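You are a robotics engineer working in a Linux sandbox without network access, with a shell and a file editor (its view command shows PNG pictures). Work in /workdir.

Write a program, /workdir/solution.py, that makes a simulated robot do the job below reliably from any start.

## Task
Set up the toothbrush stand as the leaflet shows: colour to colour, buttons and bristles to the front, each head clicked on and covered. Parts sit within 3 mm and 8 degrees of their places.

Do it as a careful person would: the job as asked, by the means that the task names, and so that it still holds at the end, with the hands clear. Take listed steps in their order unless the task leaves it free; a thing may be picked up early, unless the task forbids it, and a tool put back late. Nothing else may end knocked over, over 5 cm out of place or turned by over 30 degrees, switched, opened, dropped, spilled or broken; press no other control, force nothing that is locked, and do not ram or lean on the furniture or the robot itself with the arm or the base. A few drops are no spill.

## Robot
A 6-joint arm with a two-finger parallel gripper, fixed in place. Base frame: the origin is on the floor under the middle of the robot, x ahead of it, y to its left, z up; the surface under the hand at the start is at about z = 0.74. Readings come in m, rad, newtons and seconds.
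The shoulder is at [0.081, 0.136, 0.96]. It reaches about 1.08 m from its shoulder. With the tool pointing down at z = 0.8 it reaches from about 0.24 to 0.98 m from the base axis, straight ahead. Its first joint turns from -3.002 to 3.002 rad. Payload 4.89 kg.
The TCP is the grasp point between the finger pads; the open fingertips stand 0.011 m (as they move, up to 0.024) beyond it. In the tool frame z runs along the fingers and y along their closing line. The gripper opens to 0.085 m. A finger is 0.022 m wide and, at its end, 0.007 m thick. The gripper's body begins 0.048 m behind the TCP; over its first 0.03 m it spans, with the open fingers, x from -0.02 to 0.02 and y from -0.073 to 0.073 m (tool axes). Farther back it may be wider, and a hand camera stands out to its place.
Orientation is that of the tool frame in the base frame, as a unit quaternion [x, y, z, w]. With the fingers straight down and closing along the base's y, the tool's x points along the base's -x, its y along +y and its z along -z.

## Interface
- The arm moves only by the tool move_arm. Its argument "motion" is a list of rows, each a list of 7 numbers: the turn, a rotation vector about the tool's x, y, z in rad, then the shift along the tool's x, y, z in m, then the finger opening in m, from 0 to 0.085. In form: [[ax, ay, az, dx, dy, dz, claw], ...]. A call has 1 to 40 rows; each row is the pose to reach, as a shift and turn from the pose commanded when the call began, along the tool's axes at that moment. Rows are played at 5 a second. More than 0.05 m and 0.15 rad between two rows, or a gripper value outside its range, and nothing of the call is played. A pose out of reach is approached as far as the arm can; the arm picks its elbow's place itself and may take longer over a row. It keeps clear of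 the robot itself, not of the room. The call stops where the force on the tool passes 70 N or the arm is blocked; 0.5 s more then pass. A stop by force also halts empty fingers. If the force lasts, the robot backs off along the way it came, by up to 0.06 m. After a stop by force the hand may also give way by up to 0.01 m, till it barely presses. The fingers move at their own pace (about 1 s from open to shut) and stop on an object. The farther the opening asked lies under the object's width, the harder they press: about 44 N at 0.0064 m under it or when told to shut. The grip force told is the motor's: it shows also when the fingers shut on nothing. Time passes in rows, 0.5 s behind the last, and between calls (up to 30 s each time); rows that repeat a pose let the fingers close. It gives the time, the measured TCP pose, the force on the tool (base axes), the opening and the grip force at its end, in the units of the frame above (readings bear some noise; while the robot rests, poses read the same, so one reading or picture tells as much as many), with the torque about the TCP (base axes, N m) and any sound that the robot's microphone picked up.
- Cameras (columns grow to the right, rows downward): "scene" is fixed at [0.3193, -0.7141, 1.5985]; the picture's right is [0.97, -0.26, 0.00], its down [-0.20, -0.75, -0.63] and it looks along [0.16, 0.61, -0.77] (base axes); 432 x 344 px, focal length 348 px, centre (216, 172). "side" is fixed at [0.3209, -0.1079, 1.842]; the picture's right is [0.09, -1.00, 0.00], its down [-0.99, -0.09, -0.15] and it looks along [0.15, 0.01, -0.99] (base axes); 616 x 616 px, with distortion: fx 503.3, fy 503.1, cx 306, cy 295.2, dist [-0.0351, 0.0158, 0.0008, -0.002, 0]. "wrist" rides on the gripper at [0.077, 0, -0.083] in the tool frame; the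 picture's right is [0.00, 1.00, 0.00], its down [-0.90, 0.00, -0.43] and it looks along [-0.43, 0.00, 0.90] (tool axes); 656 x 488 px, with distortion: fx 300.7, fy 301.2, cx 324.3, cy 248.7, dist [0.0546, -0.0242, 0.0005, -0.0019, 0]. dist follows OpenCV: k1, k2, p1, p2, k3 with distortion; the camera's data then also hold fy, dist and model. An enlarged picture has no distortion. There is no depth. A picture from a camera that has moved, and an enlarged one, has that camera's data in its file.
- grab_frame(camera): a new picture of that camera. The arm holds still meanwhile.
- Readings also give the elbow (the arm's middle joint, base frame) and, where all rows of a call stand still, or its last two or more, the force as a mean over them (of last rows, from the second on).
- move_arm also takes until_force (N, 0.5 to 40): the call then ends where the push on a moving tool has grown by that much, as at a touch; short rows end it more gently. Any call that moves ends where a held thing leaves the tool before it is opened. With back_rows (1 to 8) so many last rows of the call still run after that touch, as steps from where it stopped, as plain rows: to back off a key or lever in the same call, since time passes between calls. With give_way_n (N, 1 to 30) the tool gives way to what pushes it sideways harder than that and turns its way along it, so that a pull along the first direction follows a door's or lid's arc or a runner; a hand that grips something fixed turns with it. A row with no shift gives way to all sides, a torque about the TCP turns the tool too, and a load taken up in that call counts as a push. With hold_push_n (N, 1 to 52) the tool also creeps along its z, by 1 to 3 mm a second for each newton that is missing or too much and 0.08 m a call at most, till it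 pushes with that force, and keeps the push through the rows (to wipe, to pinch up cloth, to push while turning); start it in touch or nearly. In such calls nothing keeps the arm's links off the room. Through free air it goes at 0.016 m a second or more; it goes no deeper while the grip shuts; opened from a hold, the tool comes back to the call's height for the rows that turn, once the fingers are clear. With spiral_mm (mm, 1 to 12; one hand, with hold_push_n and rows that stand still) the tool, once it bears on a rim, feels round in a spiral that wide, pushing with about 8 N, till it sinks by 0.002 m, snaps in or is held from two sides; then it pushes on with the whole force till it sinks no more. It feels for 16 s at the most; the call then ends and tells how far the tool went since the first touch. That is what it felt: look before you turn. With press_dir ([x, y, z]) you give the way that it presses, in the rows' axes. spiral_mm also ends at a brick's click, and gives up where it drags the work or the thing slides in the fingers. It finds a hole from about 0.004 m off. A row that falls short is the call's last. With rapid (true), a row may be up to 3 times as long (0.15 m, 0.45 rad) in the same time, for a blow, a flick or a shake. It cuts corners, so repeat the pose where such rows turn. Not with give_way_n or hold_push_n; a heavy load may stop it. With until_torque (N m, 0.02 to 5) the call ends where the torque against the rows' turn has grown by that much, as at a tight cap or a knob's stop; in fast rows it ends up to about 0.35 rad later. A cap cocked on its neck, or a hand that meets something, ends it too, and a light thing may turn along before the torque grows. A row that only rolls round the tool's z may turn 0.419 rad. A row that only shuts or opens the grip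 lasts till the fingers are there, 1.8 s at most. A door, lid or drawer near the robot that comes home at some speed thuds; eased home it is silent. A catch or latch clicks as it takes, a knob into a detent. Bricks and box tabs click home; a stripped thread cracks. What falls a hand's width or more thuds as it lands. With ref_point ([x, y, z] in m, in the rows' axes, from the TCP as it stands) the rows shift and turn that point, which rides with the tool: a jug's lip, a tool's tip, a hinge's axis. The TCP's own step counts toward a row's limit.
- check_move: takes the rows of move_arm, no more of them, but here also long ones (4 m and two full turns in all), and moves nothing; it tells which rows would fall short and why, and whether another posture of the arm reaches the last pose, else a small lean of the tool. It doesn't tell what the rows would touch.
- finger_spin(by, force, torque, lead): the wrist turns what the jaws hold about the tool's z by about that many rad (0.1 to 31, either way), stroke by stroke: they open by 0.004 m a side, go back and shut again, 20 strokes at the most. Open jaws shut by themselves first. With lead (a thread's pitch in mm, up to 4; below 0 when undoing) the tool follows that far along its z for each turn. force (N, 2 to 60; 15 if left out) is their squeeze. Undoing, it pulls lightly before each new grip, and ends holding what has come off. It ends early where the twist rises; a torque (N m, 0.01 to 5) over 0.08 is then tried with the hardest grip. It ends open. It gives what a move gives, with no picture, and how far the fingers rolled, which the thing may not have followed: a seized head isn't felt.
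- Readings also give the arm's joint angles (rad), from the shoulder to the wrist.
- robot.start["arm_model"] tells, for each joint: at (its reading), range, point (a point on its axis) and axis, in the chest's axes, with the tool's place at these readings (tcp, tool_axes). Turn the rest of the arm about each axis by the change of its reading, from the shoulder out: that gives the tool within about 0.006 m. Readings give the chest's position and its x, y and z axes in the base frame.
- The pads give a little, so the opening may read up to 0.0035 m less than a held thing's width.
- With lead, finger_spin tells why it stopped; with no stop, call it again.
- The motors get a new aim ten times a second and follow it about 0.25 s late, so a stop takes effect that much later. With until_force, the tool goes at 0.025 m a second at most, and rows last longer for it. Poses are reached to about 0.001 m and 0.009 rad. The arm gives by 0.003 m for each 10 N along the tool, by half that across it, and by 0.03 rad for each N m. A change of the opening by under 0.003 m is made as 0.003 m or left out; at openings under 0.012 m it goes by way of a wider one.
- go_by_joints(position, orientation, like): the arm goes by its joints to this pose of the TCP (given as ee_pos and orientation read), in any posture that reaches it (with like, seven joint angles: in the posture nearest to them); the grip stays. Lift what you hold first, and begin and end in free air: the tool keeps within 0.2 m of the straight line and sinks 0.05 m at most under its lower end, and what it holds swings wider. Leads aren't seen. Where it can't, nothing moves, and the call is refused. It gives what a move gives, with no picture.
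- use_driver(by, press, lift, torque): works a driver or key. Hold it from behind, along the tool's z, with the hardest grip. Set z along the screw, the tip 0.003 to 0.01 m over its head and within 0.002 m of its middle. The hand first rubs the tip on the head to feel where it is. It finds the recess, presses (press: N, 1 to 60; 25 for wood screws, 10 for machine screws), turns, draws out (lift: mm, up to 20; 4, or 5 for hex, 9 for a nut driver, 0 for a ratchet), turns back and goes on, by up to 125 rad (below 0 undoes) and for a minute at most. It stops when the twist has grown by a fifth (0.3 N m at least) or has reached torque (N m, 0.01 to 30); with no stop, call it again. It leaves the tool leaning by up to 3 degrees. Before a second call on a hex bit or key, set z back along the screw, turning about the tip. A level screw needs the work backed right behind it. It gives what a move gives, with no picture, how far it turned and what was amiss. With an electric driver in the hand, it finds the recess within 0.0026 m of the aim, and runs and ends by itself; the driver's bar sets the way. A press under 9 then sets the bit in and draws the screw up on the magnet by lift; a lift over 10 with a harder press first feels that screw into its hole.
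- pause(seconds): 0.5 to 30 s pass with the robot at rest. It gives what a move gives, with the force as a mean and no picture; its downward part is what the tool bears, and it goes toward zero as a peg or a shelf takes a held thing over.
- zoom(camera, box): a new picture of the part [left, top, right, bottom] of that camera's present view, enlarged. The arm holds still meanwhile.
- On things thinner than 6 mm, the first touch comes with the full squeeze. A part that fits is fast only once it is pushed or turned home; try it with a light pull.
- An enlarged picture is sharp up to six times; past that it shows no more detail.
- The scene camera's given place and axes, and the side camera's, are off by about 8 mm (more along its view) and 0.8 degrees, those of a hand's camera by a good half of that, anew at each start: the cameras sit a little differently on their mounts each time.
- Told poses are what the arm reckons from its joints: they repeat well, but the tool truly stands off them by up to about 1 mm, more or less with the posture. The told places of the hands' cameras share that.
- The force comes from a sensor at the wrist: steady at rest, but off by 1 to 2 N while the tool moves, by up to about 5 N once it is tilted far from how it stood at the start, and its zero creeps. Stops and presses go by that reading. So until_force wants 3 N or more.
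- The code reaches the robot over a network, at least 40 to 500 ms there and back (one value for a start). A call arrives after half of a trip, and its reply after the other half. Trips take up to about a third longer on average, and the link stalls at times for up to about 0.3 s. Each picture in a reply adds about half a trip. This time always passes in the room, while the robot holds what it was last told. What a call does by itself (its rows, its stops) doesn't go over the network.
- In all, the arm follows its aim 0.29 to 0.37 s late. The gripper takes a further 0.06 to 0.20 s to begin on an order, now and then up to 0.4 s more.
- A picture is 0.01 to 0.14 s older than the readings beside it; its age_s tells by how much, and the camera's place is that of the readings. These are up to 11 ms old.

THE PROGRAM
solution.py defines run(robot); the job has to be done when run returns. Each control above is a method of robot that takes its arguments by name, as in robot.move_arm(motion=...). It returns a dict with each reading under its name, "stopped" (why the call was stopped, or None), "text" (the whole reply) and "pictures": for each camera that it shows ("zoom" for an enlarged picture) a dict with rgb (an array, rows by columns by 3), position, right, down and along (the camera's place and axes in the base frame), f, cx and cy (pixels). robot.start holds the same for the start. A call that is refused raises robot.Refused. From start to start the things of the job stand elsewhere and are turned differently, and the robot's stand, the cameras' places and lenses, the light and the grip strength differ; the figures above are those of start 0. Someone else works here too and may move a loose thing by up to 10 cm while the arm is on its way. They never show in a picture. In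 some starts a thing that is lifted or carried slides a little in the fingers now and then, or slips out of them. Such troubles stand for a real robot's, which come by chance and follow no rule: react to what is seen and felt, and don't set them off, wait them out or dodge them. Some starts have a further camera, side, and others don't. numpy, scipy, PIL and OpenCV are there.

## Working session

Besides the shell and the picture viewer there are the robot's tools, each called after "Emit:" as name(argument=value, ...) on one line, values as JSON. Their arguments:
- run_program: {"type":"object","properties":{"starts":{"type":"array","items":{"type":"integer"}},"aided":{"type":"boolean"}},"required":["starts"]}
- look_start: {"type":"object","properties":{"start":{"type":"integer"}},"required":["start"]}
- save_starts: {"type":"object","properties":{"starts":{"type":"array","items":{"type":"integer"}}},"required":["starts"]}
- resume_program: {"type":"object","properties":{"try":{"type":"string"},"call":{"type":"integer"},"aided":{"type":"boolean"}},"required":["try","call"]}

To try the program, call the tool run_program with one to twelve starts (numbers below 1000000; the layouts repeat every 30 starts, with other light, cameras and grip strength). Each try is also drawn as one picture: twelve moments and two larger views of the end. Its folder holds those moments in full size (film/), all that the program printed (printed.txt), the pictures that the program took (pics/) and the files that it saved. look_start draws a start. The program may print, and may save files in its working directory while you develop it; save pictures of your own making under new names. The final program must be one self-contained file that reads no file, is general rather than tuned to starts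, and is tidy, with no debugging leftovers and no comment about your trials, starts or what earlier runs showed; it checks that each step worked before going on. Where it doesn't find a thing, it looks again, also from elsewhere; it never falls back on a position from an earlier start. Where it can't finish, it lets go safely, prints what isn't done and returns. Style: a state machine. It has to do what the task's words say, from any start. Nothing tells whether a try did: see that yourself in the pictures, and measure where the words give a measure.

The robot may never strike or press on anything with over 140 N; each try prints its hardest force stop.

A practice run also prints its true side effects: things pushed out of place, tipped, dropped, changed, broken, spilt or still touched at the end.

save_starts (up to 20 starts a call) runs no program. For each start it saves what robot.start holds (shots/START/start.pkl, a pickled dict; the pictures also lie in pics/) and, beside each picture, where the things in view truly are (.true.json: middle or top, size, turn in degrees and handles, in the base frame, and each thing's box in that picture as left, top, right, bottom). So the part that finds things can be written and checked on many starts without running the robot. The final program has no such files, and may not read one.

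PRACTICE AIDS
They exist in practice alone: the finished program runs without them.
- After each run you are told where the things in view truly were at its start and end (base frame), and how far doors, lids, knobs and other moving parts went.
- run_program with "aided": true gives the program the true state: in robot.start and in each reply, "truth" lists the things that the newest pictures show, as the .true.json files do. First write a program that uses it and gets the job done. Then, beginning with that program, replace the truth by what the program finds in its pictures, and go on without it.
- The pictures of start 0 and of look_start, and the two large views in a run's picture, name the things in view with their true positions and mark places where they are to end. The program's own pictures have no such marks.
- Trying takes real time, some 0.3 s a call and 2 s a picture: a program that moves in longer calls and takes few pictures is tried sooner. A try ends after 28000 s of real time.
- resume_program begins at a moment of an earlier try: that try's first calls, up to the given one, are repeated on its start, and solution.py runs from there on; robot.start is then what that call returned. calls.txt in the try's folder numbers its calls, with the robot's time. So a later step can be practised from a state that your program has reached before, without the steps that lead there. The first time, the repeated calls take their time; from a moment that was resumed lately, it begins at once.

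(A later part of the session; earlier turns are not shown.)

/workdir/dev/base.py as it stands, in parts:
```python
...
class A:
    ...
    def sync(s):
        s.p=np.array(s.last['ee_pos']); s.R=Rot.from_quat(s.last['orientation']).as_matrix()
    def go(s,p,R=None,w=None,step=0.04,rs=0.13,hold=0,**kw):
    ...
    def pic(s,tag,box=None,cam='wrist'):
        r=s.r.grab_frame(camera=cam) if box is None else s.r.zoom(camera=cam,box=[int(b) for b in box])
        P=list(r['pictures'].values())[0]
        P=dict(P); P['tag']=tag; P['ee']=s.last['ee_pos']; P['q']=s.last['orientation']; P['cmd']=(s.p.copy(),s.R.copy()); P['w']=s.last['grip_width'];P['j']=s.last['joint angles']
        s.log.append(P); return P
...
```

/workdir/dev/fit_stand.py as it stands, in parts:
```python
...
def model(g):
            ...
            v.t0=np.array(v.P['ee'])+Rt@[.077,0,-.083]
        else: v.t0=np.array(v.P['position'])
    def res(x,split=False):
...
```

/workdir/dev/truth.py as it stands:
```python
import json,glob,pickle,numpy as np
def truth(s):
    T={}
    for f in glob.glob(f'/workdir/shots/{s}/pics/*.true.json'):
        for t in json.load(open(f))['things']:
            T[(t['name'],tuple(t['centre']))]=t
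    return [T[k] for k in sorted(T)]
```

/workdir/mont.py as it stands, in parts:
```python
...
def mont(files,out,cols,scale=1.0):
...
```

View /tmp/m.png

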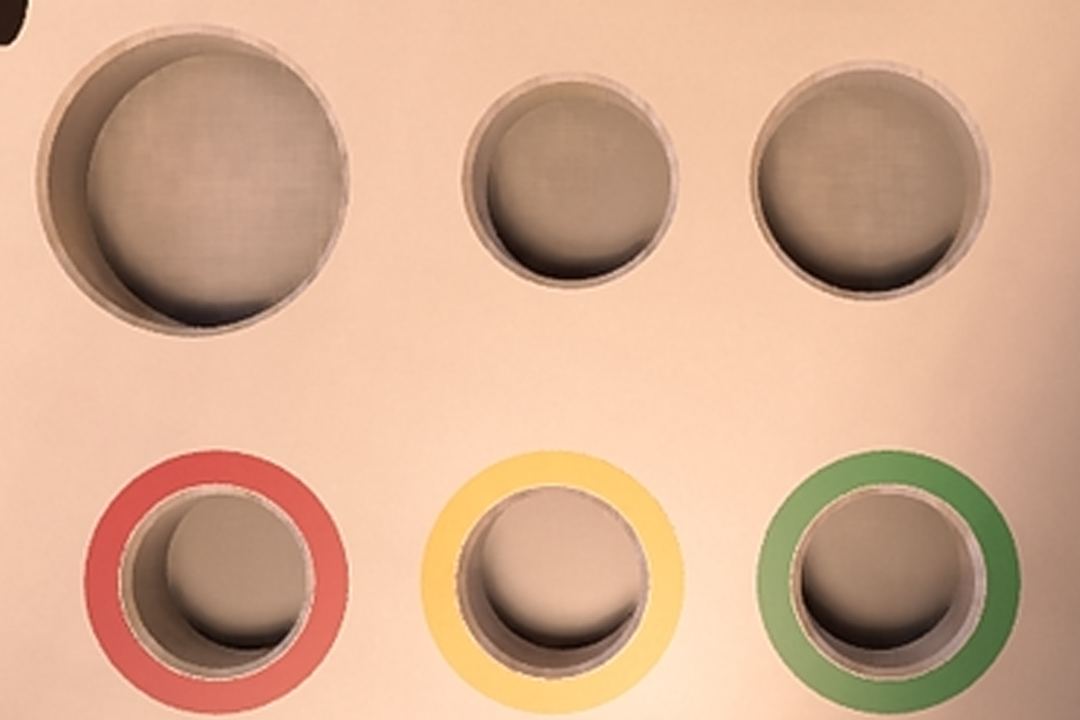

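```bash
cd /workdir
cat > dev/p1_model.py <<'E'
"""Sets up the toothbrush stand: cups, floss pot and tube, handles, heads, covers.

The wrist camera finds the parts by colour and shape, is calibrated on the stand, and
measures each part on the table, in the fingers and in its place. Job is the state machine.
Lengths are in metres and angles in radians. A part's frame has its origin in the middle of
its foot, z along its axis and its front (button, bristles) towards -y; so has the stand's.
"""
from dataclasses import dataclass, field

import cv2
import numpy as np
from scipy.ndimage import map_coordinates, maximum_filter
from scipy.optimize import least_squares
from scipy.spatial.transform import Rotation

UP = np.array([0.0, 0.0, 1.0])
rad = np.radians


# ------------------------------------------------------------------ poses

def wrap(angle, period=2 * np.pi):
    return (angle + period / 2) % period - period / 2


def rotation(vector):
    return Rotation.from_rotvec(vector).as_matrix()


def turn_of(matrix):
    return Rotation.from_matrix(matrix).as_rotvec()


def about_z(angle):
    c, s = np.cos(angle), np.sin(angle)
    return np.array([[c, -s, 0], [s, c, 0], [0, 0, 1.0]])


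def heading(vector):
    return float(np.arctan2(vector[1], vector[0]))


def unit(vector):
    return vector / (np.linalg.norm(vector, axis=-1, keepdims=True) + 1e-12)


class Pose:
    """A frame: place t and axes R. pose(points) maps out of it, pose @ other chains frames."""

    def __init__(self, t, R=None):
        self.t = np.array(t, float)
        self.R = np.eye(3) if R is None else np.array(R, float)

    def __call__(self, points):
        return np.asarray(points) @ self.R.T + self.t

    def __matmul__(self, other):
        return Pose(self(other.t), self.R @ other.R)

    def inverse(self):
        return Pose(-self.t @ self.R, self.R.T)

    def shifted(self, offset):
        return Pose(self.t + offset, self.R)

    def at_height(self, z):
        return Pose([self.t[0], self.t[1], z], self.R)

    @property
    def yaw(self):
        return heading(self.R[:, 0])

    @property
    def lean(self):
        return float(np.arccos(np.clip(self.R[2, 2], -1, 1)))


def upright(x, y, z, yaw=0.0):
    return Pose([x, y, z], about_z(yaw))


# ------------------------------------------------------------------ the things

COLOURS = ("red", "yellow", "green", "blue")
LABELS = COLOURS + ("teal", "purple", "orange", "white")
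WHITE = LABELS.index("white")

TABLE_Z = 0.74
STAND_HALF = np.array([0.125, 0.065])
STAND_TOP, STAND_FLOOR = 0.028, 0.006
RING_X = dict(zip(COLOURS, (-0.084, -0.028, 0.028, 0.084)))
RING_Y, RING_RADIUS, RING_INNER, BACK_Y = -0.037, 0.022, 0.0165, 0.030
RACK_TOP = 0.010
HANDLE_TOP, SHAFT_TOP, HEAD_TOP = 0.135, 0.157, 0.072
COVER_SEAT = 0.041
LEAFLET_WIDTH, LEAFLET_LENGTH, LEAFLET_SLOPE = 0.42, 0.297, rad(60)


def ring(z, rx, ry=None, count=48):
    a = np.linspace(0, 2 * np.pi, count, endpoint=False)
    return np.c_[rx * np.cos(a), (rx if ry is None else ry) * np.sin(a), np.full(count, z)]


class Shape:
    """A part as a stack of sections (z, half width, half depth, colour up to the next one).

    skin: coloured points on the surface; hulls: convex pieces as (points, z range whose outline
    is a true edge); circles: further edges (z, radius, whether seen all round from above).
    """

    def __init__(self, sections, hulls, circles=(), spacing=0.006):
        self.sections = np.array([s[:3] for s in sections])
        self.height, self.radius = self.sections[-1, 0], self.sections[:, 1].max()
        self.hulls = [(np.vstack([ring(*s) for s in self.sections[a:b + 1]]), span) for a, b, span in hulls]
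        self.circles = circles
        points, normals, labels = [], [], []
        for low, high in zip(sections, sections[1:]):
            if low[3] is None:
                continue
            levels = max(1, round((high[0] - low[0]) / spacing))
            for k in (np.arange(levels) + 0.5) / levels:
                z, rx, ry = np.array(low[:3]) * (1 - k) + np.array(high[:3]) * k
                points.append(ring(z, rx, ry, 16))
                normals.append(unit(ring(0, ry, rx, 16)))
                labels += [LABELS.index(low[3])] * 16
        z, rx, ry, colour = sections[-1]
        if colour:
            for k, count in ((0.3, 8), (0.75, 16)):
                points.append(ring(z, rx * k, ry * k, count))
                normals.append(np.tile(UP, (count, 1)))
                labels += [LABELS.index(colour)] * count
        self.skin, self.normals, self.labels = np.vstack(points), np.vstack(normals), np.array(labels)
        self.colour = next((l for l in labels if l != WHITE), WHITE)
        self.middle = np.array([0, 0, self.height / 2])


def round_shape(profile, hulls, circles=(), spacing=0.006):
    return Shape([(z, r, r, c) for z, r, c in profile], hulls, circles, spacing)


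def handle_shape(c):
    return round_shape([(0, .013, None), (.0015, .014, c), (.100, .014, c), (.125, .0125, c), (HANDLE_TOP, .009, c)],
                       [(0, 4, (0, 1))], [(HANDLE_TOP, .009, True)], 0.009)


def head_shape(c):
    return Shape([(0, .0075, .0075, c), (.008, .0075, .0075, c), (.015, .007, .007, c), (.022, .0058, .0058, "white"),
                  (.035, .0035, .0035, "white"), (.050, .0032, .0032, None), (.0501, .0052, .006, "white"),
                  (HEAD_TOP, .0052, .006, None)], [(0, 3, (0, .0215))], [(.022, .0058, False)], 0.005)


CUP = round_shape([(0, .023, "teal"), (.078, .028, "teal")], [(0, 1, (0, 1))],
                  [(.078, .028, True), (.078, .026, True)], 0.011)
FLOSS = round_shape([(0, .018, "white"), (.020, .018, "orange"), (.033, .018, None), (.036, .018, "orange"),
                     (.046, .018, None), (.048, .016, "orange")], [(0, 5, (0, 1))], [(.020, .018, False)])
TUBE = Shape([(0, .016, .016, "green"), (.016, .016, .016, None), (.020, .0155, .0155, "white"),
              (.120, .023, .0008, None)], [(0, 1, (0, .0155)), (2, 3, (.03, 1))], [(.016, .016, False)], 0.006)
COVER = round_shape([(0, .0125, "purple"), (.031, .0125, None), (.033, .0105, "purple")], [(0, 2, (0, 1))],
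                    [(.031, .0125, False)])
BUCKET = round_shape([(0, .05, "green"), (.12, .068, "green")], [(0, 1, (0, 1))], spacing=0.02)


@dataclass(eq=False)
class Part:
    """One of the things to fit, and what is known of it."""
    kind: str
    shape: Shape
    colour: str = ""
    pose: Pose = None
    yaw_known: bool = False
    slot: "Slot" = None

    @property
    def name(self):
        return f"{self.colour} {self.kind}".strip()

    @property
    def period(self):
        """The turn about its axis after which it looks the same; 0 for a round part."""
        return {"handle": 2 * np.pi, "head": 2 * np.pi, "tube": np.pi}.get(self.kind, 0)

    @property
    def lying(self):
        return self.pose.lean > rad(30)


@dataclass(eq=False)
class Slot:
    """A place of the leaflet: offset is the part's foot in the stand's frame."""
    kind: str
    colour: str
    offset: tuple
    base: "Slot" = None
    part: Part = None
    tries: int = 0
    done: bool = False

    @property
    def name(self):
        side = self.colour or {-1: "left", 1: "right"}[np.sign(self.offset[0])]
        return f"{side} {self.kind}"


def make_parts():
    parts = [Part("handle", handle_shape(c), c) for c in COLOURS]
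    parts += [Part("cup", CUP), Part("cup", CUP), Part("tube", TUBE), Part("floss", FLOSS)]
    return parts + [Part("cover", COVER) for _ in COLOURS] + [Part("head", head_shape(c), c) for c in COLOURS]


def make_slots():
    """The places in the leaflet's order."""
    back = [Slot(kind, "", (x, BACK_Y, STAND_FLOOR))
            for kind, x in (("cup", -0.088), ("cup", 0.088), ("floss", 0.025), ("tube", -0.025))]
    handles = [Slot("handle", c, (RING_X[c], RING_Y, STAND_FLOOR)) for c in COLOURS]
    heads = [Slot("head", s.colour, s.offset[:2] + (s.offset[2] + HANDLE_TOP,), s) for s in handles]
    covers = [Slot("cover", s.colour, s.offset[:2] + (s.offset[2] + COVER_SEAT,), s) for s in heads]
    return back + handles + heads + covers


# ------------------------------------------------------------------ the hand's shape

def fingertip(opening):
    """How far the fingertips stand beyond the TCP."""
    return 0.024 - 0.0572 + np.sqrt(0.0572 ** 2 - (opening / 2 - 0.006) ** 2)


def finger_blocks(opening):
    """Fingers, links and palm as convex blocks between rectangles (x0, x1, y0, y1, z), tool frame."""
    h, e = opening / 2, fingertip(opening)
    blocks = [[(-.02, .02, -.03, .03, -.048), (-.025, .025, -.04, .04, -.08)]]
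    for s in (-1, 1):
        blocks.append([(-.011, .011, s * h, s * (h + .008), e), (-.011, .011, s * h, s * (h + .014), e - .012)])
        blocks.append([(-.011, .011, s * h, s * (h + .014), e - .012), (-.011, .011, s * h, s * (h + .015), e - .038)])
        blocks.append([(-.015, .015, s * h, s * (h + .031), e - .038), (-.02, .02, s * .008, s * max(.063, h + .031), -.056)])
        blocks.append([(-.02, .02, s * .008, s * max(.063, h + .031), -.056), (-.02, .02, s * .008, s * .07, -.08)])
    return blocks


def block_points(block, spacing):
    low, high = np.array(block)
    counts = [2 + int(abs(d) / spacing) for d in (high[1] - high[0], high[3] - high[2], high[4] - low[4])]
    u, v, w = (g.ravel() for g in np.meshgrid(*[np.linspace(0, 1, n) for n in counts]))
    r = low + np.outer(w, high - low)
    return np.c_[r[:, 0] + u * (r[:, 1] - r[:, 0]), r[:, 2] + v * (r[:, 3] - r[:, 2]), r[:, 4]]


def hand_points(opening):
    """Points that fill the fingers, the body, the camera and the box behind it."""
    rear = [[(.056, .106, -.022, .022, -.071), (.03, .106, -.022, .022, -.12)],
            [(-.06, -.02, -.022, .022, -.076), (-.06, -.02, -.022, .022, -.12)]]
    points = [block_points(b, 0.011) for b in finger_blocks(opening) + rear]
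    return np.vstack(points + [ring(z, 0.04, count=20) for z in np.arange(-0.09, -0.21, -0.02)])

E
cat > dev/p2_vision.py <<'E'

# ------------------------------------------------------------------ pictures

# Hue range (degrees, in log chromaticity about white) and least saturation of each colour.
HUES = {"red": (-29, 8, .42), "yellow": (-99, -68, .5), "green": (-156, -102, .26), "blue": (96, 152, .26),
        "teal": (160, 202, .3), "purple": (22, 88, .11), "orange": (-67, -32, .7)}
WOOD_CHROMA = np.array([0.27, -0.27])


def ramp(x, middle, width):
    return np.clip((x - middle) / width + 0.5, 0, 1)


def chroma(rgb):
    log = np.log(np.asarray(rgb, np.float32) + 6)
    return log[..., 0] - log[..., 1], log[..., 2] - log[..., 1]


def camera_axes(picture):
    return Rotation.from_matrix(np.array([picture[k] for k in ("right", "down", "along")]).T).as_matrix()


class Rig:
    """The wrist camera: its told mount on the tool, the correction to that, and its white point."""

    def __init__(self, start):
        tool = Pose(start["ee_pos"], Rotation.from_quat(start["orientation"]).as_matrix())
        picture = start["pictures"]["wrist"]
        self.told = tool.inverse() @ Pose(picture["position"], camera_axes(picture))
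        self.correction = np.zeros(6)
        self.white = np.zeros(2)
        self.f, self.centre = picture["f"], np.array([picture["cx"], picture["cy"]])
        self.size = np.array(picture["rgb"].shape[1::-1])

    def mount(self, correction=None):
        c = self.correction if correction is None else correction
        return self.told @ Pose(c[:3], rotation(c[3:]))


class View:
    """A wrist picture with the tool's pose. layers holds one map for each label and, last, one
    that is 1 where the hand doesn't hide the room."""

    def __init__(self, picture, position, opening, rig):
        self.tool = Pose(position, camera_axes(picture) @ rig.told.R.T)
        self.rig, self.opening = rig, opening
        self.f = np.array([picture["f"], picture.get("fy", picture["f"])])
        self.centre = np.array([picture["cx"], picture["cy"]]) - 0.5
        self.dist = picture.get("dist", np.zeros(5))
        self.image = cv2.GaussianBlur(np.asarray(picture["rgb"], np.float32), (0, 0), 0.8)
        self.size = np.array(self.image.shape[1::-1])
        self.refresh()

    def refresh(self):
        """Takes over the rig's present calibration."""
        self.camera = self.tool @ self.rig.mount()
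        gain = np.exp([-self.rig.white[0], 0, -self.rig.white[1]])
        a, b = chroma(np.minimum(self.image * (gain / gain.min()), 255))
        hue, sat = np.degrees(np.arctan2(b, a)), np.hypot(a, b)
        lit = ramp(self.image.max(2), 22, 14)
        maps = [ramp((hi - lo) / 2 - abs(wrap(hue - (hi + lo) / 2, 360)), 0, 8) * ramp(sat, least, least * 0.5) * lit
                for lo, hi, least in HUES.values()]
        maps.append(ramp(-sat, -0.2, 0.12) * ramp(self.image.max(2), 60, 30))
        free = np.ones(sat.shape, np.float32)
        for block in finger_blocks(self.opening):
            self.paint(free, self.tool(block_points(block, 1.0)), 0)
        self.layers = np.dstack([m * free for m in maps] + [free]).astype(np.float32)

    def project(self, points, camera=None):
        camera = camera or self.camera
        q = (np.asarray(points) - camera.t) @ camera.R
        depth = np.maximum(q[..., 2], 0.005)
        x, y = q[..., 0] / depth, q[..., 1] / depth
        k1, k2, p1, p2, _ = self.dist
        r2 = np.minimum(x * x + y * y, 2.5)
        g = 1 + k1 * r2 + k2 * r2 * r2
        xd, yd = np.clip(x, -2, 2), np.clip(y, -2, 2)
        return np.stack([x * g + 2 * p1 * xd * yd + p2 * (r2 + 2 * xd * xd),
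                         y * g + 2 * p2 * xd * yd + p1 * (r2 + 2 * yd * yd)], -1) * self.f + self.centre

    def scale(self, point):
        """Pixels for each metre at that point."""
        return self.f[0] / max((point - self.camera.t) @ self.camera.R[:, 2], 0.02)

    def paint(self, image, points, value):
        hull = cv2.convexHull(np.clip(self.project(points), -2e4, 2e4).round().astype(np.int32))
        cv2.fillConvexPoly(image, hull, value)

    def hidden_by(self, solids):
        """1 where none of those convex point sets nor the hand is seen."""
        free = self.layers[..., -1].copy()
        for points in solids:
            self.paint(free, points, 0)
        return free

    def lookup(self, uv, image=None):
        """The nearest pixels of layers, or of that image; 0 outside the picture."""
        image = self.layers if image is None else image
        ij = np.rint(uv).astype(int)
        inside = ((ij >= 0) & (ij < self.size)).all(-1)
        ij = np.clip(ij, 0, self.size - 1)
        values = image[ij[..., 1], ij[..., 0]]
        return values * (inside if image.ndim == 2 else inside[..., None])

    def colours(self, uv):
        flat = uv.reshape(-1, 2).T[::-1]
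        return np.stack([map_coordinates(self.image[..., k], flat, order=1, mode="nearest")
                         for k in range(3)], -1).reshape(uv.shape[:-1] + (3,))

    def edges(self, uv, normals, reach):
        """The clearest edge within reach pixels along each normal: its offset and its strength."""
        steps = np.arange(-reach - 1.5, reach + 1.51, 0.5)
        profile = self.colours(uv[:, None] + normals[:, None] * steps[:, None])
        level = np.sqrt(profile.mean((1, 2)) / 120 + 0.1)[:, None]
        slope = np.linalg.norm(profile[:, 2:] - profile[:, :-2], axis=2) / level
        steps = steps[1:-1]
        peaks = (slope[:, 1:-1] >= slope[:, :-2]) & (slope[:, 1:-1] > slope[:, 2:])
        k = (peaks * slope[:, 1:-1] * np.exp(-0.6 * (steps[1:-1] / reach) ** 2)).argmax(1) + 1
        i = np.arange(len(k))
        a, b, c = slope[i, k - 1], slope[i, k], slope[i, k + 1]
        return steps[k] + 0.25 * (a - c) / np.minimum(a - 2 * b + c, -1e-6), b * peaks[i, k - 1]


def solids_of(part, pose=None):
    """Convex point sets that cover the part."""
    pose, sections = pose or part.pose, part.shape.sections
    return [pose(np.vstack([ring(z, a + 0.001, b + 0.001, 16) for z, a, b in pair]))
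            for pair in zip(sections, sections[1:])]


# ------------------------------------------------------------------ matching colours

def outline(shape, pose, view, spacing=0.002):
    """Points on the part's silhouette (in its frame) and their outward normals in the picture."""
    points, normals = [], []
    for hull, (low, high) in shape.hulls:
        uv = view.project(pose(hull))
        order = cv2.convexHull(uv.astype(np.float32), returnPoints=False).ravel()
        order = np.append(order, order[0])
        length = np.r_[0, np.cumsum(np.linalg.norm(np.diff(uv[order], axis=0), axis=1))]
        at = np.arange(0, length[-1], max(spacing * view.scale(pose(hull.mean(0))), 1.5))
        k = np.clip(np.searchsorted(length, at, "right") - 1, 0, len(order) - 2)
        share = ((at - length[k]) / np.maximum(length[k + 1] - length[k], 1e-9))[:, None]
        p = hull[order[k]] * (1 - share) + hull[order[k + 1]] * share
        n = unit(uv[order[k + 1]] - uv[order[k]])[:, ::-1] * [1, -1]
        n *= np.sign(((uv[order[k]] - uv.mean(0)) * n).sum(1))[:, None]
        keep = (p[:, 2] >= low - 1e-6) & (p[:, 2] <= high)
        points.append(p[keep])
        normals.append(n[keep])
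    return np.vstack(points), np.vstack(normals)


def match(shape, pose, views, shifts=((0, 0, 0),), masks=None):
    """How well the pictures' colours fit the part at pose plus each shift: up to 1.

    Its own colours on its skin count for it, and its main colour just outside against it.
    Other parts' colours may hide it, so they count little.
    """
    shifts = np.asarray(shifts, float)[:, None]
    groups = [shape.labels == label for label in np.unique(shape.labels)]
    hits, seen = np.zeros((2, len(groups), len(shifts)))
    spill, around = np.zeros((2, len(shifts)))
    for index, view in enumerate(views):
        free = view.layers[..., -1] if masks is None else masks[index]
        skin = pose(shape.skin)
        facing = np.maximum((unit(view.camera.t - skin) * (shape.normals @ pose.R.T)).sum(1), 0)
        uv = view.project(skin + shifts)
        values, weight = view.lookup(uv), view.lookup(uv, free) * facing
        own = values[:, np.arange(len(skin)), shape.labels]
        other = np.clip(values[..., :WHITE].sum(-1) - values[..., shape.colour], 0, 1)
        for g, group in enumerate(groups):
            hits[g] += (own * weight)[:, group].sum(1) / group.sum()
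            seen[g] += (weight * (1 - 0.75 * other))[:, group].sum(1) / group.sum()
        points, normals = outline(shape, pose, view, 0.006)
        gap = max(2.0, 0.003 * view.scale(pose.t))
        uv = view.project(pose(points) + shifts) + normals * gap
        weight = view.lookup(uv, free)
        spill += (view.lookup(uv)[..., shape.colour] * weight).sum(1)
        around += weight.sum(1)
    return np.prod(hits / (seen + 0.02), 0) ** (1 / len(groups)) - 0.7 * spill / (around + 1)


def grid(reach, step, axes=((1, 0, 0), (0, 1, 0))):
    line = np.arange(-round(reach / step), round(reach / step) + 1) * step
    return np.stack(np.meshgrid(*[line] * len(axes)), -1).reshape(-1, len(axes)) @ np.array(axes, float)


def best_shift(scores, shifts):
    weight = np.maximum(scores - (scores.max() - 0.03), 0)
    return weight @ shifts / weight.sum()


def slide_to_match(shape, pose, views, reach, masks=None):
    """The level shift of pose, up to reach, at which the colours fit best: (pose, score)."""
    for extent, step in ((reach, max(reach / 5, 0.002)), (max(reach / 5, 0.002), max(reach / 15, 0.001))):
        shifts = grid(extent, step)
        scores = match(shape, pose, views, shifts, masks)
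        pose = pose.shifted(best_shift(scores, shifts))
    return pose, float(scores.max())


class Plan:
    """The table as a grid, onto which the views' colour maps are laid at any height."""
    STEP = 0.004

    def __init__(self, views, table, low=(0.15, -0.85), high=(1.15, 0.7)):
        self.views, self.table = views, table
        self.xy = np.stack(np.meshgrid(*[np.arange(a, b, self.STEP) for a, b in zip(low, high)]), -1)
        self.cache = {}

    def level(self, height):
        """Each label's share among the views that see the point at that height."""
        if height not in self.cache:
            points = np.dstack([self.xy, np.full(self.xy.shape[:2], self.table + height)])
            total = sum(view.lookup(view.project(points)) for view in self.views)
            self.cache[height] = (total[..., :-1] / (total[..., -1:] + 0.3)).astype(np.float32)
        return self.cache[height]

    def blur(self, image, size):
        return cv2.GaussianBlur(image, (0, 0), size / self.STEP)

    def peaks(self, image, count, least):
        top = (image == maximum_filter(image, 7)) & (image > least)
        return self.xy[top][np.argsort(-image[top])[:count]]

    def standing(self, shape, foot, count):
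        """Places where the part's main colour shows all along an upright axis."""
        z = shape.skin[shape.labels == shape.colour, 2] + foot
        heights = np.unique(np.round(np.linspace(z.min(), z.max(), 5) / 0.012)) * 0.012
        image = np.mean([self.level(h)[..., shape.colour] for h in heights], 0)
        return self.peaks(self.blur(image, shape.radius * 0.45) - 0.6 * self.blur(image, shape.radius * 2.5), count, 0.04)


# ------------------------------------------------------------------ fitting edges

@dataclass
class Fit:
    pose: Pose
    share: float
    count: int
    edges: list = field(default_factory=list)


def part_edges(shape, circles=None):
    """A function that gives the part's visible edge points and their normals in a view."""
    def edges(pose, view):
        points, normals = ([x] for x in outline(shape, pose, view, 0.0015))
        for z, radius, whole in shape.circles if circles is None else circles:
            p = ring(z, radius, count=int(np.clip(radius * 4000, 24, 80)))
            out = unit(p * [1, 1, 0])
            sight = unit(pose.inverse()(view.camera.t) - p)
            keep = ((out * sight).sum(1) > 0.1 * np.hypot(*sight.T[:2])) | (whole & (sight[:, 2] > 0.1))
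            points.append(p[keep])
            normals.append(curve_normals(view, pose, p[keep], np.cross(UP, out[keep])))
        return np.vstack(points), np.vstack(normals)
    return edges


def curve_normals(view, pose, points, tangents):
    return unit(view.project(pose(points + tangents * 1e-4)) - view.project(pose(points)))[:, ::-1] * [1, -1]


def stand_edges(pose, view):
    """The outer edges of the four rings and the rim of the top."""
    circle = ring(STAND_TOP, RING_RADIUS, count=40)
    points = [circle + [x, RING_Y, 0] for x in RING_X.values()]
    tangents = [np.cross(UP, unit(circle * [1, 1, 0]))] * 4
    for along, count in ((0, 40), (1, 20)):
        for side in (-1, 1):
            p = np.full((count, 3), STAND_TOP)
            p[:, along] = np.linspace(-0.96, 0.96, count) * STAND_HALF[along]
            p[:, 1 - along] = side * STAND_HALF[1 - along]
            points.append(p)
            tangents.append(np.tile(np.eye(3)[along], (count, 1)))
    points = np.vstack(points)
    return points, curve_normals(view, pose, points, np.vstack(tangents))


def nudged(pose, step, pivot, axes):
    """The pose shifted by step[:3] and turned by step[3:] about pivot, along those axes."""
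    R = rotation(axes @ step[3:])
    return Pose(pivot + R @ (pose.t - pivot) + axes @ step[:3], R @ pose.R)


def fit_edges(model, pose, views, freedom, masks=None, reaches=(0.002, 0.001, 0.0006), pivot=None, axes=np.eye(3)):
    """Moves pose till the model's edges lie on those of the pictures.

    freedom tells how far each of the three shifts and turns is expected to be off; 0 holds it.
    """
    freedom = np.asarray(freedom, float)
    loose = freedom > 0
    pivot = pose.t if pivot is None else pivot
    x, found, errors, total = np.zeros(loose.sum()), [], np.zeros(0), 0

    def moved(values):
        step = np.zeros(6)
        step[loose] = values * freedom[loose]
        return nudged(pose, step, pivot, axes)

    def misfit(values):
        at = moved(values)
        return np.concatenate([((v.project(at(p)) - uv) * n).sum(1) / tolerance for v, p, uv, n, tolerance in found])

    def cost(values):
        e = misfit(values)
        return np.r_[np.sign(e) * np.sqrt(np.log1p(e * e)), 2 * values]

    for reach in reaches:
        at, found, total = moved(x), [], 0
        for index, view in enumerate(views):
            points, normals = model(at, view)
            scale, uv = view.scale(at.t), view.project(at(points))
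            pixels = max(1.5, reach * scale)
            free = view.layers[..., -1] if masks is None else masks[index]
            clear = np.all([view.lookup(uv + normals * k * (pixels + 1), free) > 0 for k in (-1, 0, 1)], 0)
            if not clear.any():
                continue
            points, normals, uv = points[clear], normals[clear], uv[clear]
            offset, strength = view.edges(uv, normals, pixels)
            good = strength > 3.5
            tolerance = max(0.35, reach * scale / 4) * np.sqrt(1 + 8 / strength[good])
            found.append((view, points[good], (uv + normals * offset[:, None])[good], normals[good], tolerance))
            total += len(points)
        if sum(len(f[1]) for f in found) < 12:
            return Fit(pose, 0.0, 0)
        if loose.any():
            x = least_squares(cost, x, max_nfev=25).x
        errors = misfit(x)
    count = int((abs(errors) < 1.5).sum())
    return Fit(moved(x), count / total, count, found)


def calibrate(rig, stand, views):
    """Fits the camera's mount and the stand's pose to views of the stand from several sides.

    Returns the stand's pose and the mean misfit in metres; None if too few views show it.
    """
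    found = []
    for view in views:
        pose, _ = slide_stand(stand, [view], 0.024)
        fit = fit_edges(stand_edges, pose, [view], [.01, .01, .01, .02, .02, .03], reaches=(.004, .002, .001, .0006))
        if fit.share > 0.55 and fit.count > 80:
            _, points, uv, normals, tolerance = fit.edges[0]
            good = abs(((view.project(fit.pose(points)) - uv) * normals).sum(1)) < 2 * tolerance
            found.append((view, points[good], uv[good], normals[good]))
    if len(found) < 4:
        return None

    def misfit(x):
        pose, mount = upright(*x[:4]), rig.mount(x[4:])
        return np.concatenate([((v.project(pose(p), v.tool @ mount) - uv) * n).sum(1) / v.scale(pose.t)
                               for v, p, uv, n in found])

    x = least_squares(lambda x: np.r_[misfit(x) / 0.0005, x[4:] / 0.01],
                      np.r_[stand.t, stand.yaw, rig.correction], loss="soft_l1", x_scale=1e-3).x
    rig.correction = x[4:]
    return upright(*x[:4]), float(abs(misfit(x)).mean())


# ------------------------------------------------------------------ finding things

def stand_match(pose, views, shifts=((0, 0, 0),), masks=None):
    """How well the four coloured rings show at pose plus each shift: up to 1."""
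    shifts = np.asarray(shifts, float)[:, None]
    hits, seen = np.zeros((2, len(shifts)))
    for index, view in enumerate(views):
        free = view.layers[..., -1] if masks is None else masks[index]
        for label, x in enumerate(RING_X.values()):
            on, off = (view.project(pose(ring(STAND_TOP, r, count=16) + [x, RING_Y, 0]) + shifts)
                       for r in ((RING_RADIUS + RING_INNER) / 2, RING_RADIUS + 0.0035))
            weight = view.lookup(on, free)
            hits += (np.maximum(view.lookup(on)[..., label] - view.lookup(off)[..., label], 0) * weight).sum(1)
            seen += weight.sum(1)
    return hits / (seen + 4)


def slide_stand(pose, views, reach, masks=None):
    for extent, step in ((reach, 0.002), (0.002, 0.001)):
        shifts = grid(extent, step)
        for _ in range(2):
            scores = stand_match(pose, views, shifts, masks)
            pose = pose.shifted(best_shift(scores, shifts))
            turned = [Pose(pose.t, about_z(a) @ pose.R) for a in np.linspace(-1, 1, 9) * step * 25]
            pose = turned[np.argmax([stand_match(p, views, masks=masks)[0] - 1e-4 * abs(k - 4) for k, p in enumerate(turned)])]
    return pose, float(stand_match(pose, views, masks=masks)[0])


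def find_stand(plan):
    """The stand's pose from its four rings, or None."""
    radius = np.hypot(*np.meshgrid(*[np.arange(-8, 9) * plan.STEP] * 2))
    on, off = abs(radius - 0.019) < 0.005, (radius < 0.009) | (abs(radius - 0.030) < 0.003)
    kernel = (on / on.sum() - 0.7 * off / off.sum()).astype(np.float32)
    rings = [np.sqrt(np.maximum(cv2.filter2D(plan.level(STAND_TOP)[..., k], -1, kernel), 0)) for k in range(4)]
    guesses = []
    for yaw in rad(np.arange(0, 360, 3)):
        image = 0
        for layer, x in zip(rings, RING_X.values()):
            dx, dy, _ = about_z(yaw) @ [x, RING_Y, 0] / plan.STEP
            image = image + cv2.warpAffine(layer, np.float32([[1, 0, -dx], [0, 1, -dy]]), layer.shape[::-1])
        guesses.append((image.max(), *plan.xy.reshape(-1, 2)[image.argmax()], yaw))
    score, x, y, yaw = max(guesses)
    return slide_stand(upright(x, y, plan.table, yaw), plan.views, 0.004)[0] if score > 0.9 else None


def leaflet_points(across, along):
    u, v = (g.ravel() for g in np.meshgrid(across, along))
    return np.c_[u * LEAFLET_WIDTH / 2, np.outer(v * LEAFLET_LENGTH, [np.cos(LEAFLET_SLOPE), np.sin(LEAFLET_SLOPE)])]


def find_leaflet(plan):
    """The pose of the middle of the leaflet's lower edge: a leaning white sheet before wood."""
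    inside = np.vstack([leaflet_points(np.linspace(-.96, .96, 7), [.02, .08]), leaflet_points([-.96, .96], [.25, .45, .65, .85]),
                        leaflet_points([-.5, 0, .5], [.45, .9])])
    outside = np.vstack([leaflet_points([-1.07, 1.07], [.05, .25, .45, .65, .85]),
                         leaflet_points(np.linspace(-.96, .96, 7), [0]) - [0, 0.015, 0]])

    def search(pose, reach, step, turns):
        shifts, results = grid(reach, step), []
        for turn in turns:
            at, shares = Pose(pose.t, about_z(turn) @ pose.R), []
            for points in (inside, outside):
                total = sum(v.lookup(v.project(at(points) + shifts[:, None]), sheet).sum(1) for v, sheet in zip(plan.views, sheets))
                shares.append(total[:, 0] / (total[:, 1] + 8))
            score = shares[0] - shares[1]
            results.append((score.max(), at.shifted(shifts[score.argmax()])))
        return max(results, key=lambda r: r[0])

    sheets = [v.layers[..., [WHITE, -1]] for v in plan.views]
    _, pose = search(upright(0.82, 0, plan.table, -np.pi / 2), 0.33, 0.022, rad(np.arange(-48, 49, 8)))
    score, pose = search(pose, 0.03, 0.006, rad(np.arange(-8, 9, 2)))
    return pose if score > 0.3 else None


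def button_yaw(part, pose, views, masks=None):
    """The handle's yaw from the white plate on its front: (yaw, how clearly it shows)."""
    angles = rad(np.arange(360.0))
    out = np.c_[np.cos(angles), np.sin(angles), 0 * angles]
    points = pose(out * 0.0146 + np.outer(np.linspace(0.053, 0.078, 8), UP)[:, None])
    plate, seen = np.zeros((2, 360))
    for index, view in enumerate(views):
        free = view.layers[..., -1] if masks is None else masks[index]
        sight = pose.inverse()(view.camera.t) - points.mean(0) @ np.zeros((3, 3)) - out * 0.0146
        facing = np.maximum((unit(sight * [1, 1, 0]) * out).sum(1) - 0.25, 0) * np.hypot(*unit(sight - [0, 0, 0.065]).T[:2])
        uv = view.project(points)
        a, b = chroma(view.colours(uv))
        body = view.lookup(uv)[..., part.shape.colour]
        sat = np.hypot(a - view.rig.white[0], b - view.rig.white[1])
        weight = view.lookup(uv, free) * facing * view.scale(pose.t) / 1000
        typical = np.percentile(sat[(body > 0.5) & (weight > 0)], 60) if ((body > 0.5) & (weight > 0)).sum() > 20 else 1.0
        plate += (ramp(-sat, -min(0.5 * typical, 0.45), 0.2) * weight).sum(0)
        seen += weight.sum(0)
    apart = abs(wrap(angles[:, None] - angles))
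    on, off = ramp(-apart, -rad(24), rad(8)), ramp(-abs(apart - rad(37)), -rad(10), rad(4))
    score = on @ plate / (on @ seen + 10) - off @ plate / (off @ seen + 1)
    best = score.argmax()
    weight = np.maximum(score - score[best] + 0.1, 0) * (apart[best] < 0.5)
    return pose.yaw + heading(weight @ out) + np.pi / 2, float(score[best])

E
sed -i 's| - points.mean(0) @ np.zeros((3, 3))||' dev/p2_vision.py
cat > dev/t_survey.py <<'E'
import sys,time; sys.path[:0]=['/workdir','/workdir/dev']
exec(open('/workdir/dev/p1_model.py').read()+open('/workdir/dev/p2_vision.py').read())
from truth import *; from mont import mont
np.set_printoptions(suppress=True,linewidth=200,precision=3)
PAL=np.array([(255,0,0),(255,255,0),(0,200,0),(0,0,255),(0,255,255),(255,0,255),(255,128,0),(255,255,255)],np.float32)
def show(v): return np.clip(v.layers[...,:8]@PAL+(1-v.layers[...,8:])*v.image*0.8+40*(1-v.layers[...,8:]),0,255).astype(np.uint8)[...,::-1]
def load(s):
    L=pickle.load(open(f'/workdir/runs/006_start{s}/log.pkl','rb')); rig=Rig(pickle.load(open(f'/workdir/shots/{s}/start.pkl','rb')))
    V=[View(P,P['ee'],P['w'],rig) for P in L]
    g=grid(0.15,0.01)*[1,2.5,1]+[.65,-.1,.74]; c=np.vstack([v.colours(v.project(g))[v.lookup(v.project(g))[:,-1]>0] for v in V])
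    rig.white=np.median(chroma(c),1)-WOOD_CHROMA
    for v in V: v.refresh()
    return rig,V
if __name__=='__main__':
  ims=[]
  for s in [1,2,3,5,7,9,10,13,14,17]:
    rig,V=load(s); T=truth(s); t0=time.time(); plan=Plan(V,.74); st=find_stand(plan); t1=time.time(); lf=find_leaflet(plan); t2=time.time()
    ts=[t for t in T if 'stand' in t['name']][0]
    print(s,'white',rig.white,'stand err',(st.t[:2]-ts['centre'][:2])*1000,round(np.degrees(wrap(st.yaw-rad(ts['yaw']))),1),'leaf',lf and (lf.t,round(np.degrees(lf.yaw))),'t %.1f %.1f'%(t1-t0,t2-t1))
    done=set(); out=[]
    for p in make_parts():
        if p.name in done: continue
        done.add(p.name); foot=RACK_TOP if p.kind=='head' else 0
        key={'handle':p.colour+' toothbrush h','head':p.colour+' brush','cover':'cover'}.get(p.kind,p.kind); tt=np.array([t['centre'][:2]+[t['yaw']] for t in T if key in t['name']]).reshape(-1,3)
        r=[]
        for xy in plan.standing(p.shape,foot,8):
            pose,sc=slide_to_match(p.shape,upright(*xy,.74+foot),V,0.008); e=np.linalg.norm(tt[:,:2]-pose.t[:2],axis=1).min() if len(tt) else 9
            r.append((sc,e))
            if p.kind=='handle' and e<.015: y,q=button_yaw(p,pose,V); out.append('yaw%.0f/%.2f'%(np.degrees(wrap(y-rad(tt[0,2]))),q))
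        out.append(p.name[:1]+p.kind[:3]+' '+','.join('%.2f'%a for a,e in r if e<.015)+'|%.2f'%max([a for a,e in r if e>=.015]+[0]))
    print('   ','  '.join(out),'t %.1f'%(time.time()-t2))
    im=show(V[5]).copy()
    if lf: cv2.polylines(im,[V[5].project(lf(leaflet_points([-1,1],[0,1])[[0,1,3,2]])).astype(np.int32)],True,(0,0,255))
    ims.append(im)
  mont(ims[:9],'/tmp/m.png',3,0.8)
E
python3 dev/t_survey.py
```

```text
1 white [ 0.065 -0.065] stand err [-5.12   6.849] 0.4 leaf (array([ 0.93 , -0.138,  0.74 ]), -100) t 0.4 0.4
    yaw-1/0.80  rhan 0.75|0.39  yaw5/0.30  yhan 0.65|0.10  yaw1/0.58  ghan 0.73|0.31  yaw1/0.64  bhan 0.68|0.11  ccup 0.63,0.46|0.00  ttub 0.67|0.37  fflo 0.41|0.09  ccov 0.80,0.80,0.80,0.58|0.58  rhea 0.49|0.14  yhea 0.54|0.38  ghea 0.57|0.69  bhea |0.54 t 3.1
2 white [ 0.043 -0.062] stand err [3.277 1.555] 0.0 leaf (array([ 0.842, -0.072,  0.74 ]), -96) t 0.4 0.4
    yaw4/0.84  rhan 0.79|0.28  yaw1/0.85  yhan 0.85|0.14  yaw0/0.79  ghan 0.70|0.48  yaw126/0.62  bhan 0.70|0.41  ccup 0.79,0.72|0.17  ttub |0.37  fflo 0.67|0.21  ccov 0.92,0.91,0.72,0.74|0.64  rhea 0.62|0.12  yhea 0.71|1.01  ghea 0.72|0.34  bhea |1.27 t 3.4
3 white [ 0.004 -0.016] stand err [2.214 2.044] -0.4 leaf (array([ 0.716, -0.082,  0.74 ]), -88) t 0.4 0.5
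    yaw-9/0.39  rhan 0.74|0.29  yaw1/0.41  yhan 0.75|0.24  yaw-2/0.63  ghan 0.79|0.44  yaw-46/0.04  bhan 0.54|0.14  ccup 0.74,0.73|0.05  ttub |0.29  fflo 0.27|0.22  ccov 0.88,0.56|0.66  rhea |0.04  yhea 0.58|0.27  ghea |0.00  bhea |0.61 t 3.2
5 white [ 0.033 -0.083] stand err [3.183 6.537] 0.1 leaf (array([ 0.87 , -0.154,  0.74 ]), -70) t 0.4 0.5
    yaw2/0.56  rhan 0.68|0.23  yaw1/0.62  yhan 0.76|0.11  yaw-1/0.48  ghan 0.67|0.44  yaw2/0.43  bhan 0.65|0.18  ccup 0.67,0.45|0.07  ttub 0.53|0.37  fflo 0.57|0.03  ccov 0.73,0.68,0.61,0.59|0.64  rhea 0.50|0.05  yhea 0.54|0.35  ghea 0.50|0.73  bhea |0.74 t 3.1
7 white [ 0.011 -0.028] stand err [-7.903 -6.616] -0.7 leaf (array([ 0.88, -0.05,  0.74]), -96) t 0.4 0.5
    yaw1/0.38  rhan 0.75|0.30  yaw-5/0.65  yhan 0.77|0.10  yaw4/0.55  ghan 0.62|0.47  yaw103/0.51  bhan 0.64|0.30  ccup 0.70,0.52|0.00  ttub 0.54|0.39  fflo 0.53|0.17  ccov 0.82,0.83,0.79,0.67|0.59  rhea 0.64|0.04  yhea 0.58|0.65  ghea 0.62|0.66  bhea |1.04 t 3.2
9 white [ 0.089 -0.078] stand err [3.417 3.635] -0.6 leaf (array([0.892, 0.022, 0.74 ]), -76) t 0.4 0.5
    yaw4/0.45  rhan 0.73|0.33  yaw0/0.84  yhan 0.84|0.16  yaw7/0.72  ghan 0.72|0.17  yaw9/0.67  bhan 0.71|0.15  ccup 0.72,0.69|0.00  ttub 0.54|0.42  fflo 0.58|0.14  ccov 0.85,0.82,0.85,0.86|0.59  rhea 0.59|0.10  yhea 0.72|0.49  ghea 0.66|0.50  bhea |0.66 t 3.3
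10 white [-0.005 -0.026] stand err [-1.596  0.544] 0.7 leaf (array([0.82 , 0.192, 0.74 ]), -110) t 0.5 0.5
    yaw3/0.77  rhan 0.71|0.27  yaw-2/0.72  yhan 0.74|0.20  yaw3/0.61  ghan 0.77|0.42  yaw2/0.63  bhan 0.72|0.11  ccup 0.79,0.57|0.11  ttub |0.47  fflo 0.58|0.17  ccov 0.91,0.87,0.68|0.67  rhea 0.80|0.06  yhea 0.72|0.30  ghea 0.68|0.44  bhea |0.72 t 3.2
13 white [-0.031 -0.016] stand err [-1.889 -4.139] -0.0 leaf (array([ 1.002, -0.104,  0.74 ]), -90) t 0.4 0.5
    yaw3/0.78  rhan 0.79|0.32  yaw2/0.71  yhan 0.81|0.13  yaw1/0.76  ghan 0.76|0.44  yaw0/0.60  bhan 0.69|0.09  ccup 0.66,0.66|0.00  ttub 0.68|0.37  fflo 0.43|0.18  ccov 0.56,0.54,0.54,0.38|0.59  rhea 0.65|0.06  yhea 0.63|0.31  ghea 0.68|0.67  bhea |0.57 t 3.1
14 white [-0.009  0.052] stand err [-5.232 -2.896] 1.4 leaf (array([0.848, 0.028, 0.74 ]), -92) t 0.4 0.4
    yaw-2/0.84  rhan 0.69|0.32  yaw1/0.84  yhan 0.61|0.11  yaw-7/0.53  ghan 0.61|0.10  yaw115/0.44  bhan 0.59|0.12  ccup 0.66,0.62|0.00  ttub 0.60|0.47  fflo 0.34|0.13  ccov 0.70,0.69,0.66,0.58|0.57  rhea |0.08  yhea 0.55|0.35  ghea 0.60|0.46  bhea |0.58 t 3.1
17 white [ 0.072 -0.083] stand err [-2.971 -1.756] 0.4 leaf (array([ 0.776, -0.01 ,  0.74 ]), -74) t 0.4 0.4
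    yaw6/0.46  rhan 0.85|0.32  yaw3/0.59  yhan 0.75|0.24  yaw17/0.40  ghan 0.70|0.41  yaw10/0.23  bhan 0.54|0.19  ccup 0.65,0.48|0.03  ttub |0.29  fflo 0.56|0.49  ccov 0.80,0.76,0.63,0.60|0.72  rhea 0.54|0.05  yhea 0.54|0.41  ghea |0.13  bhea |0.54 t 3.3
```

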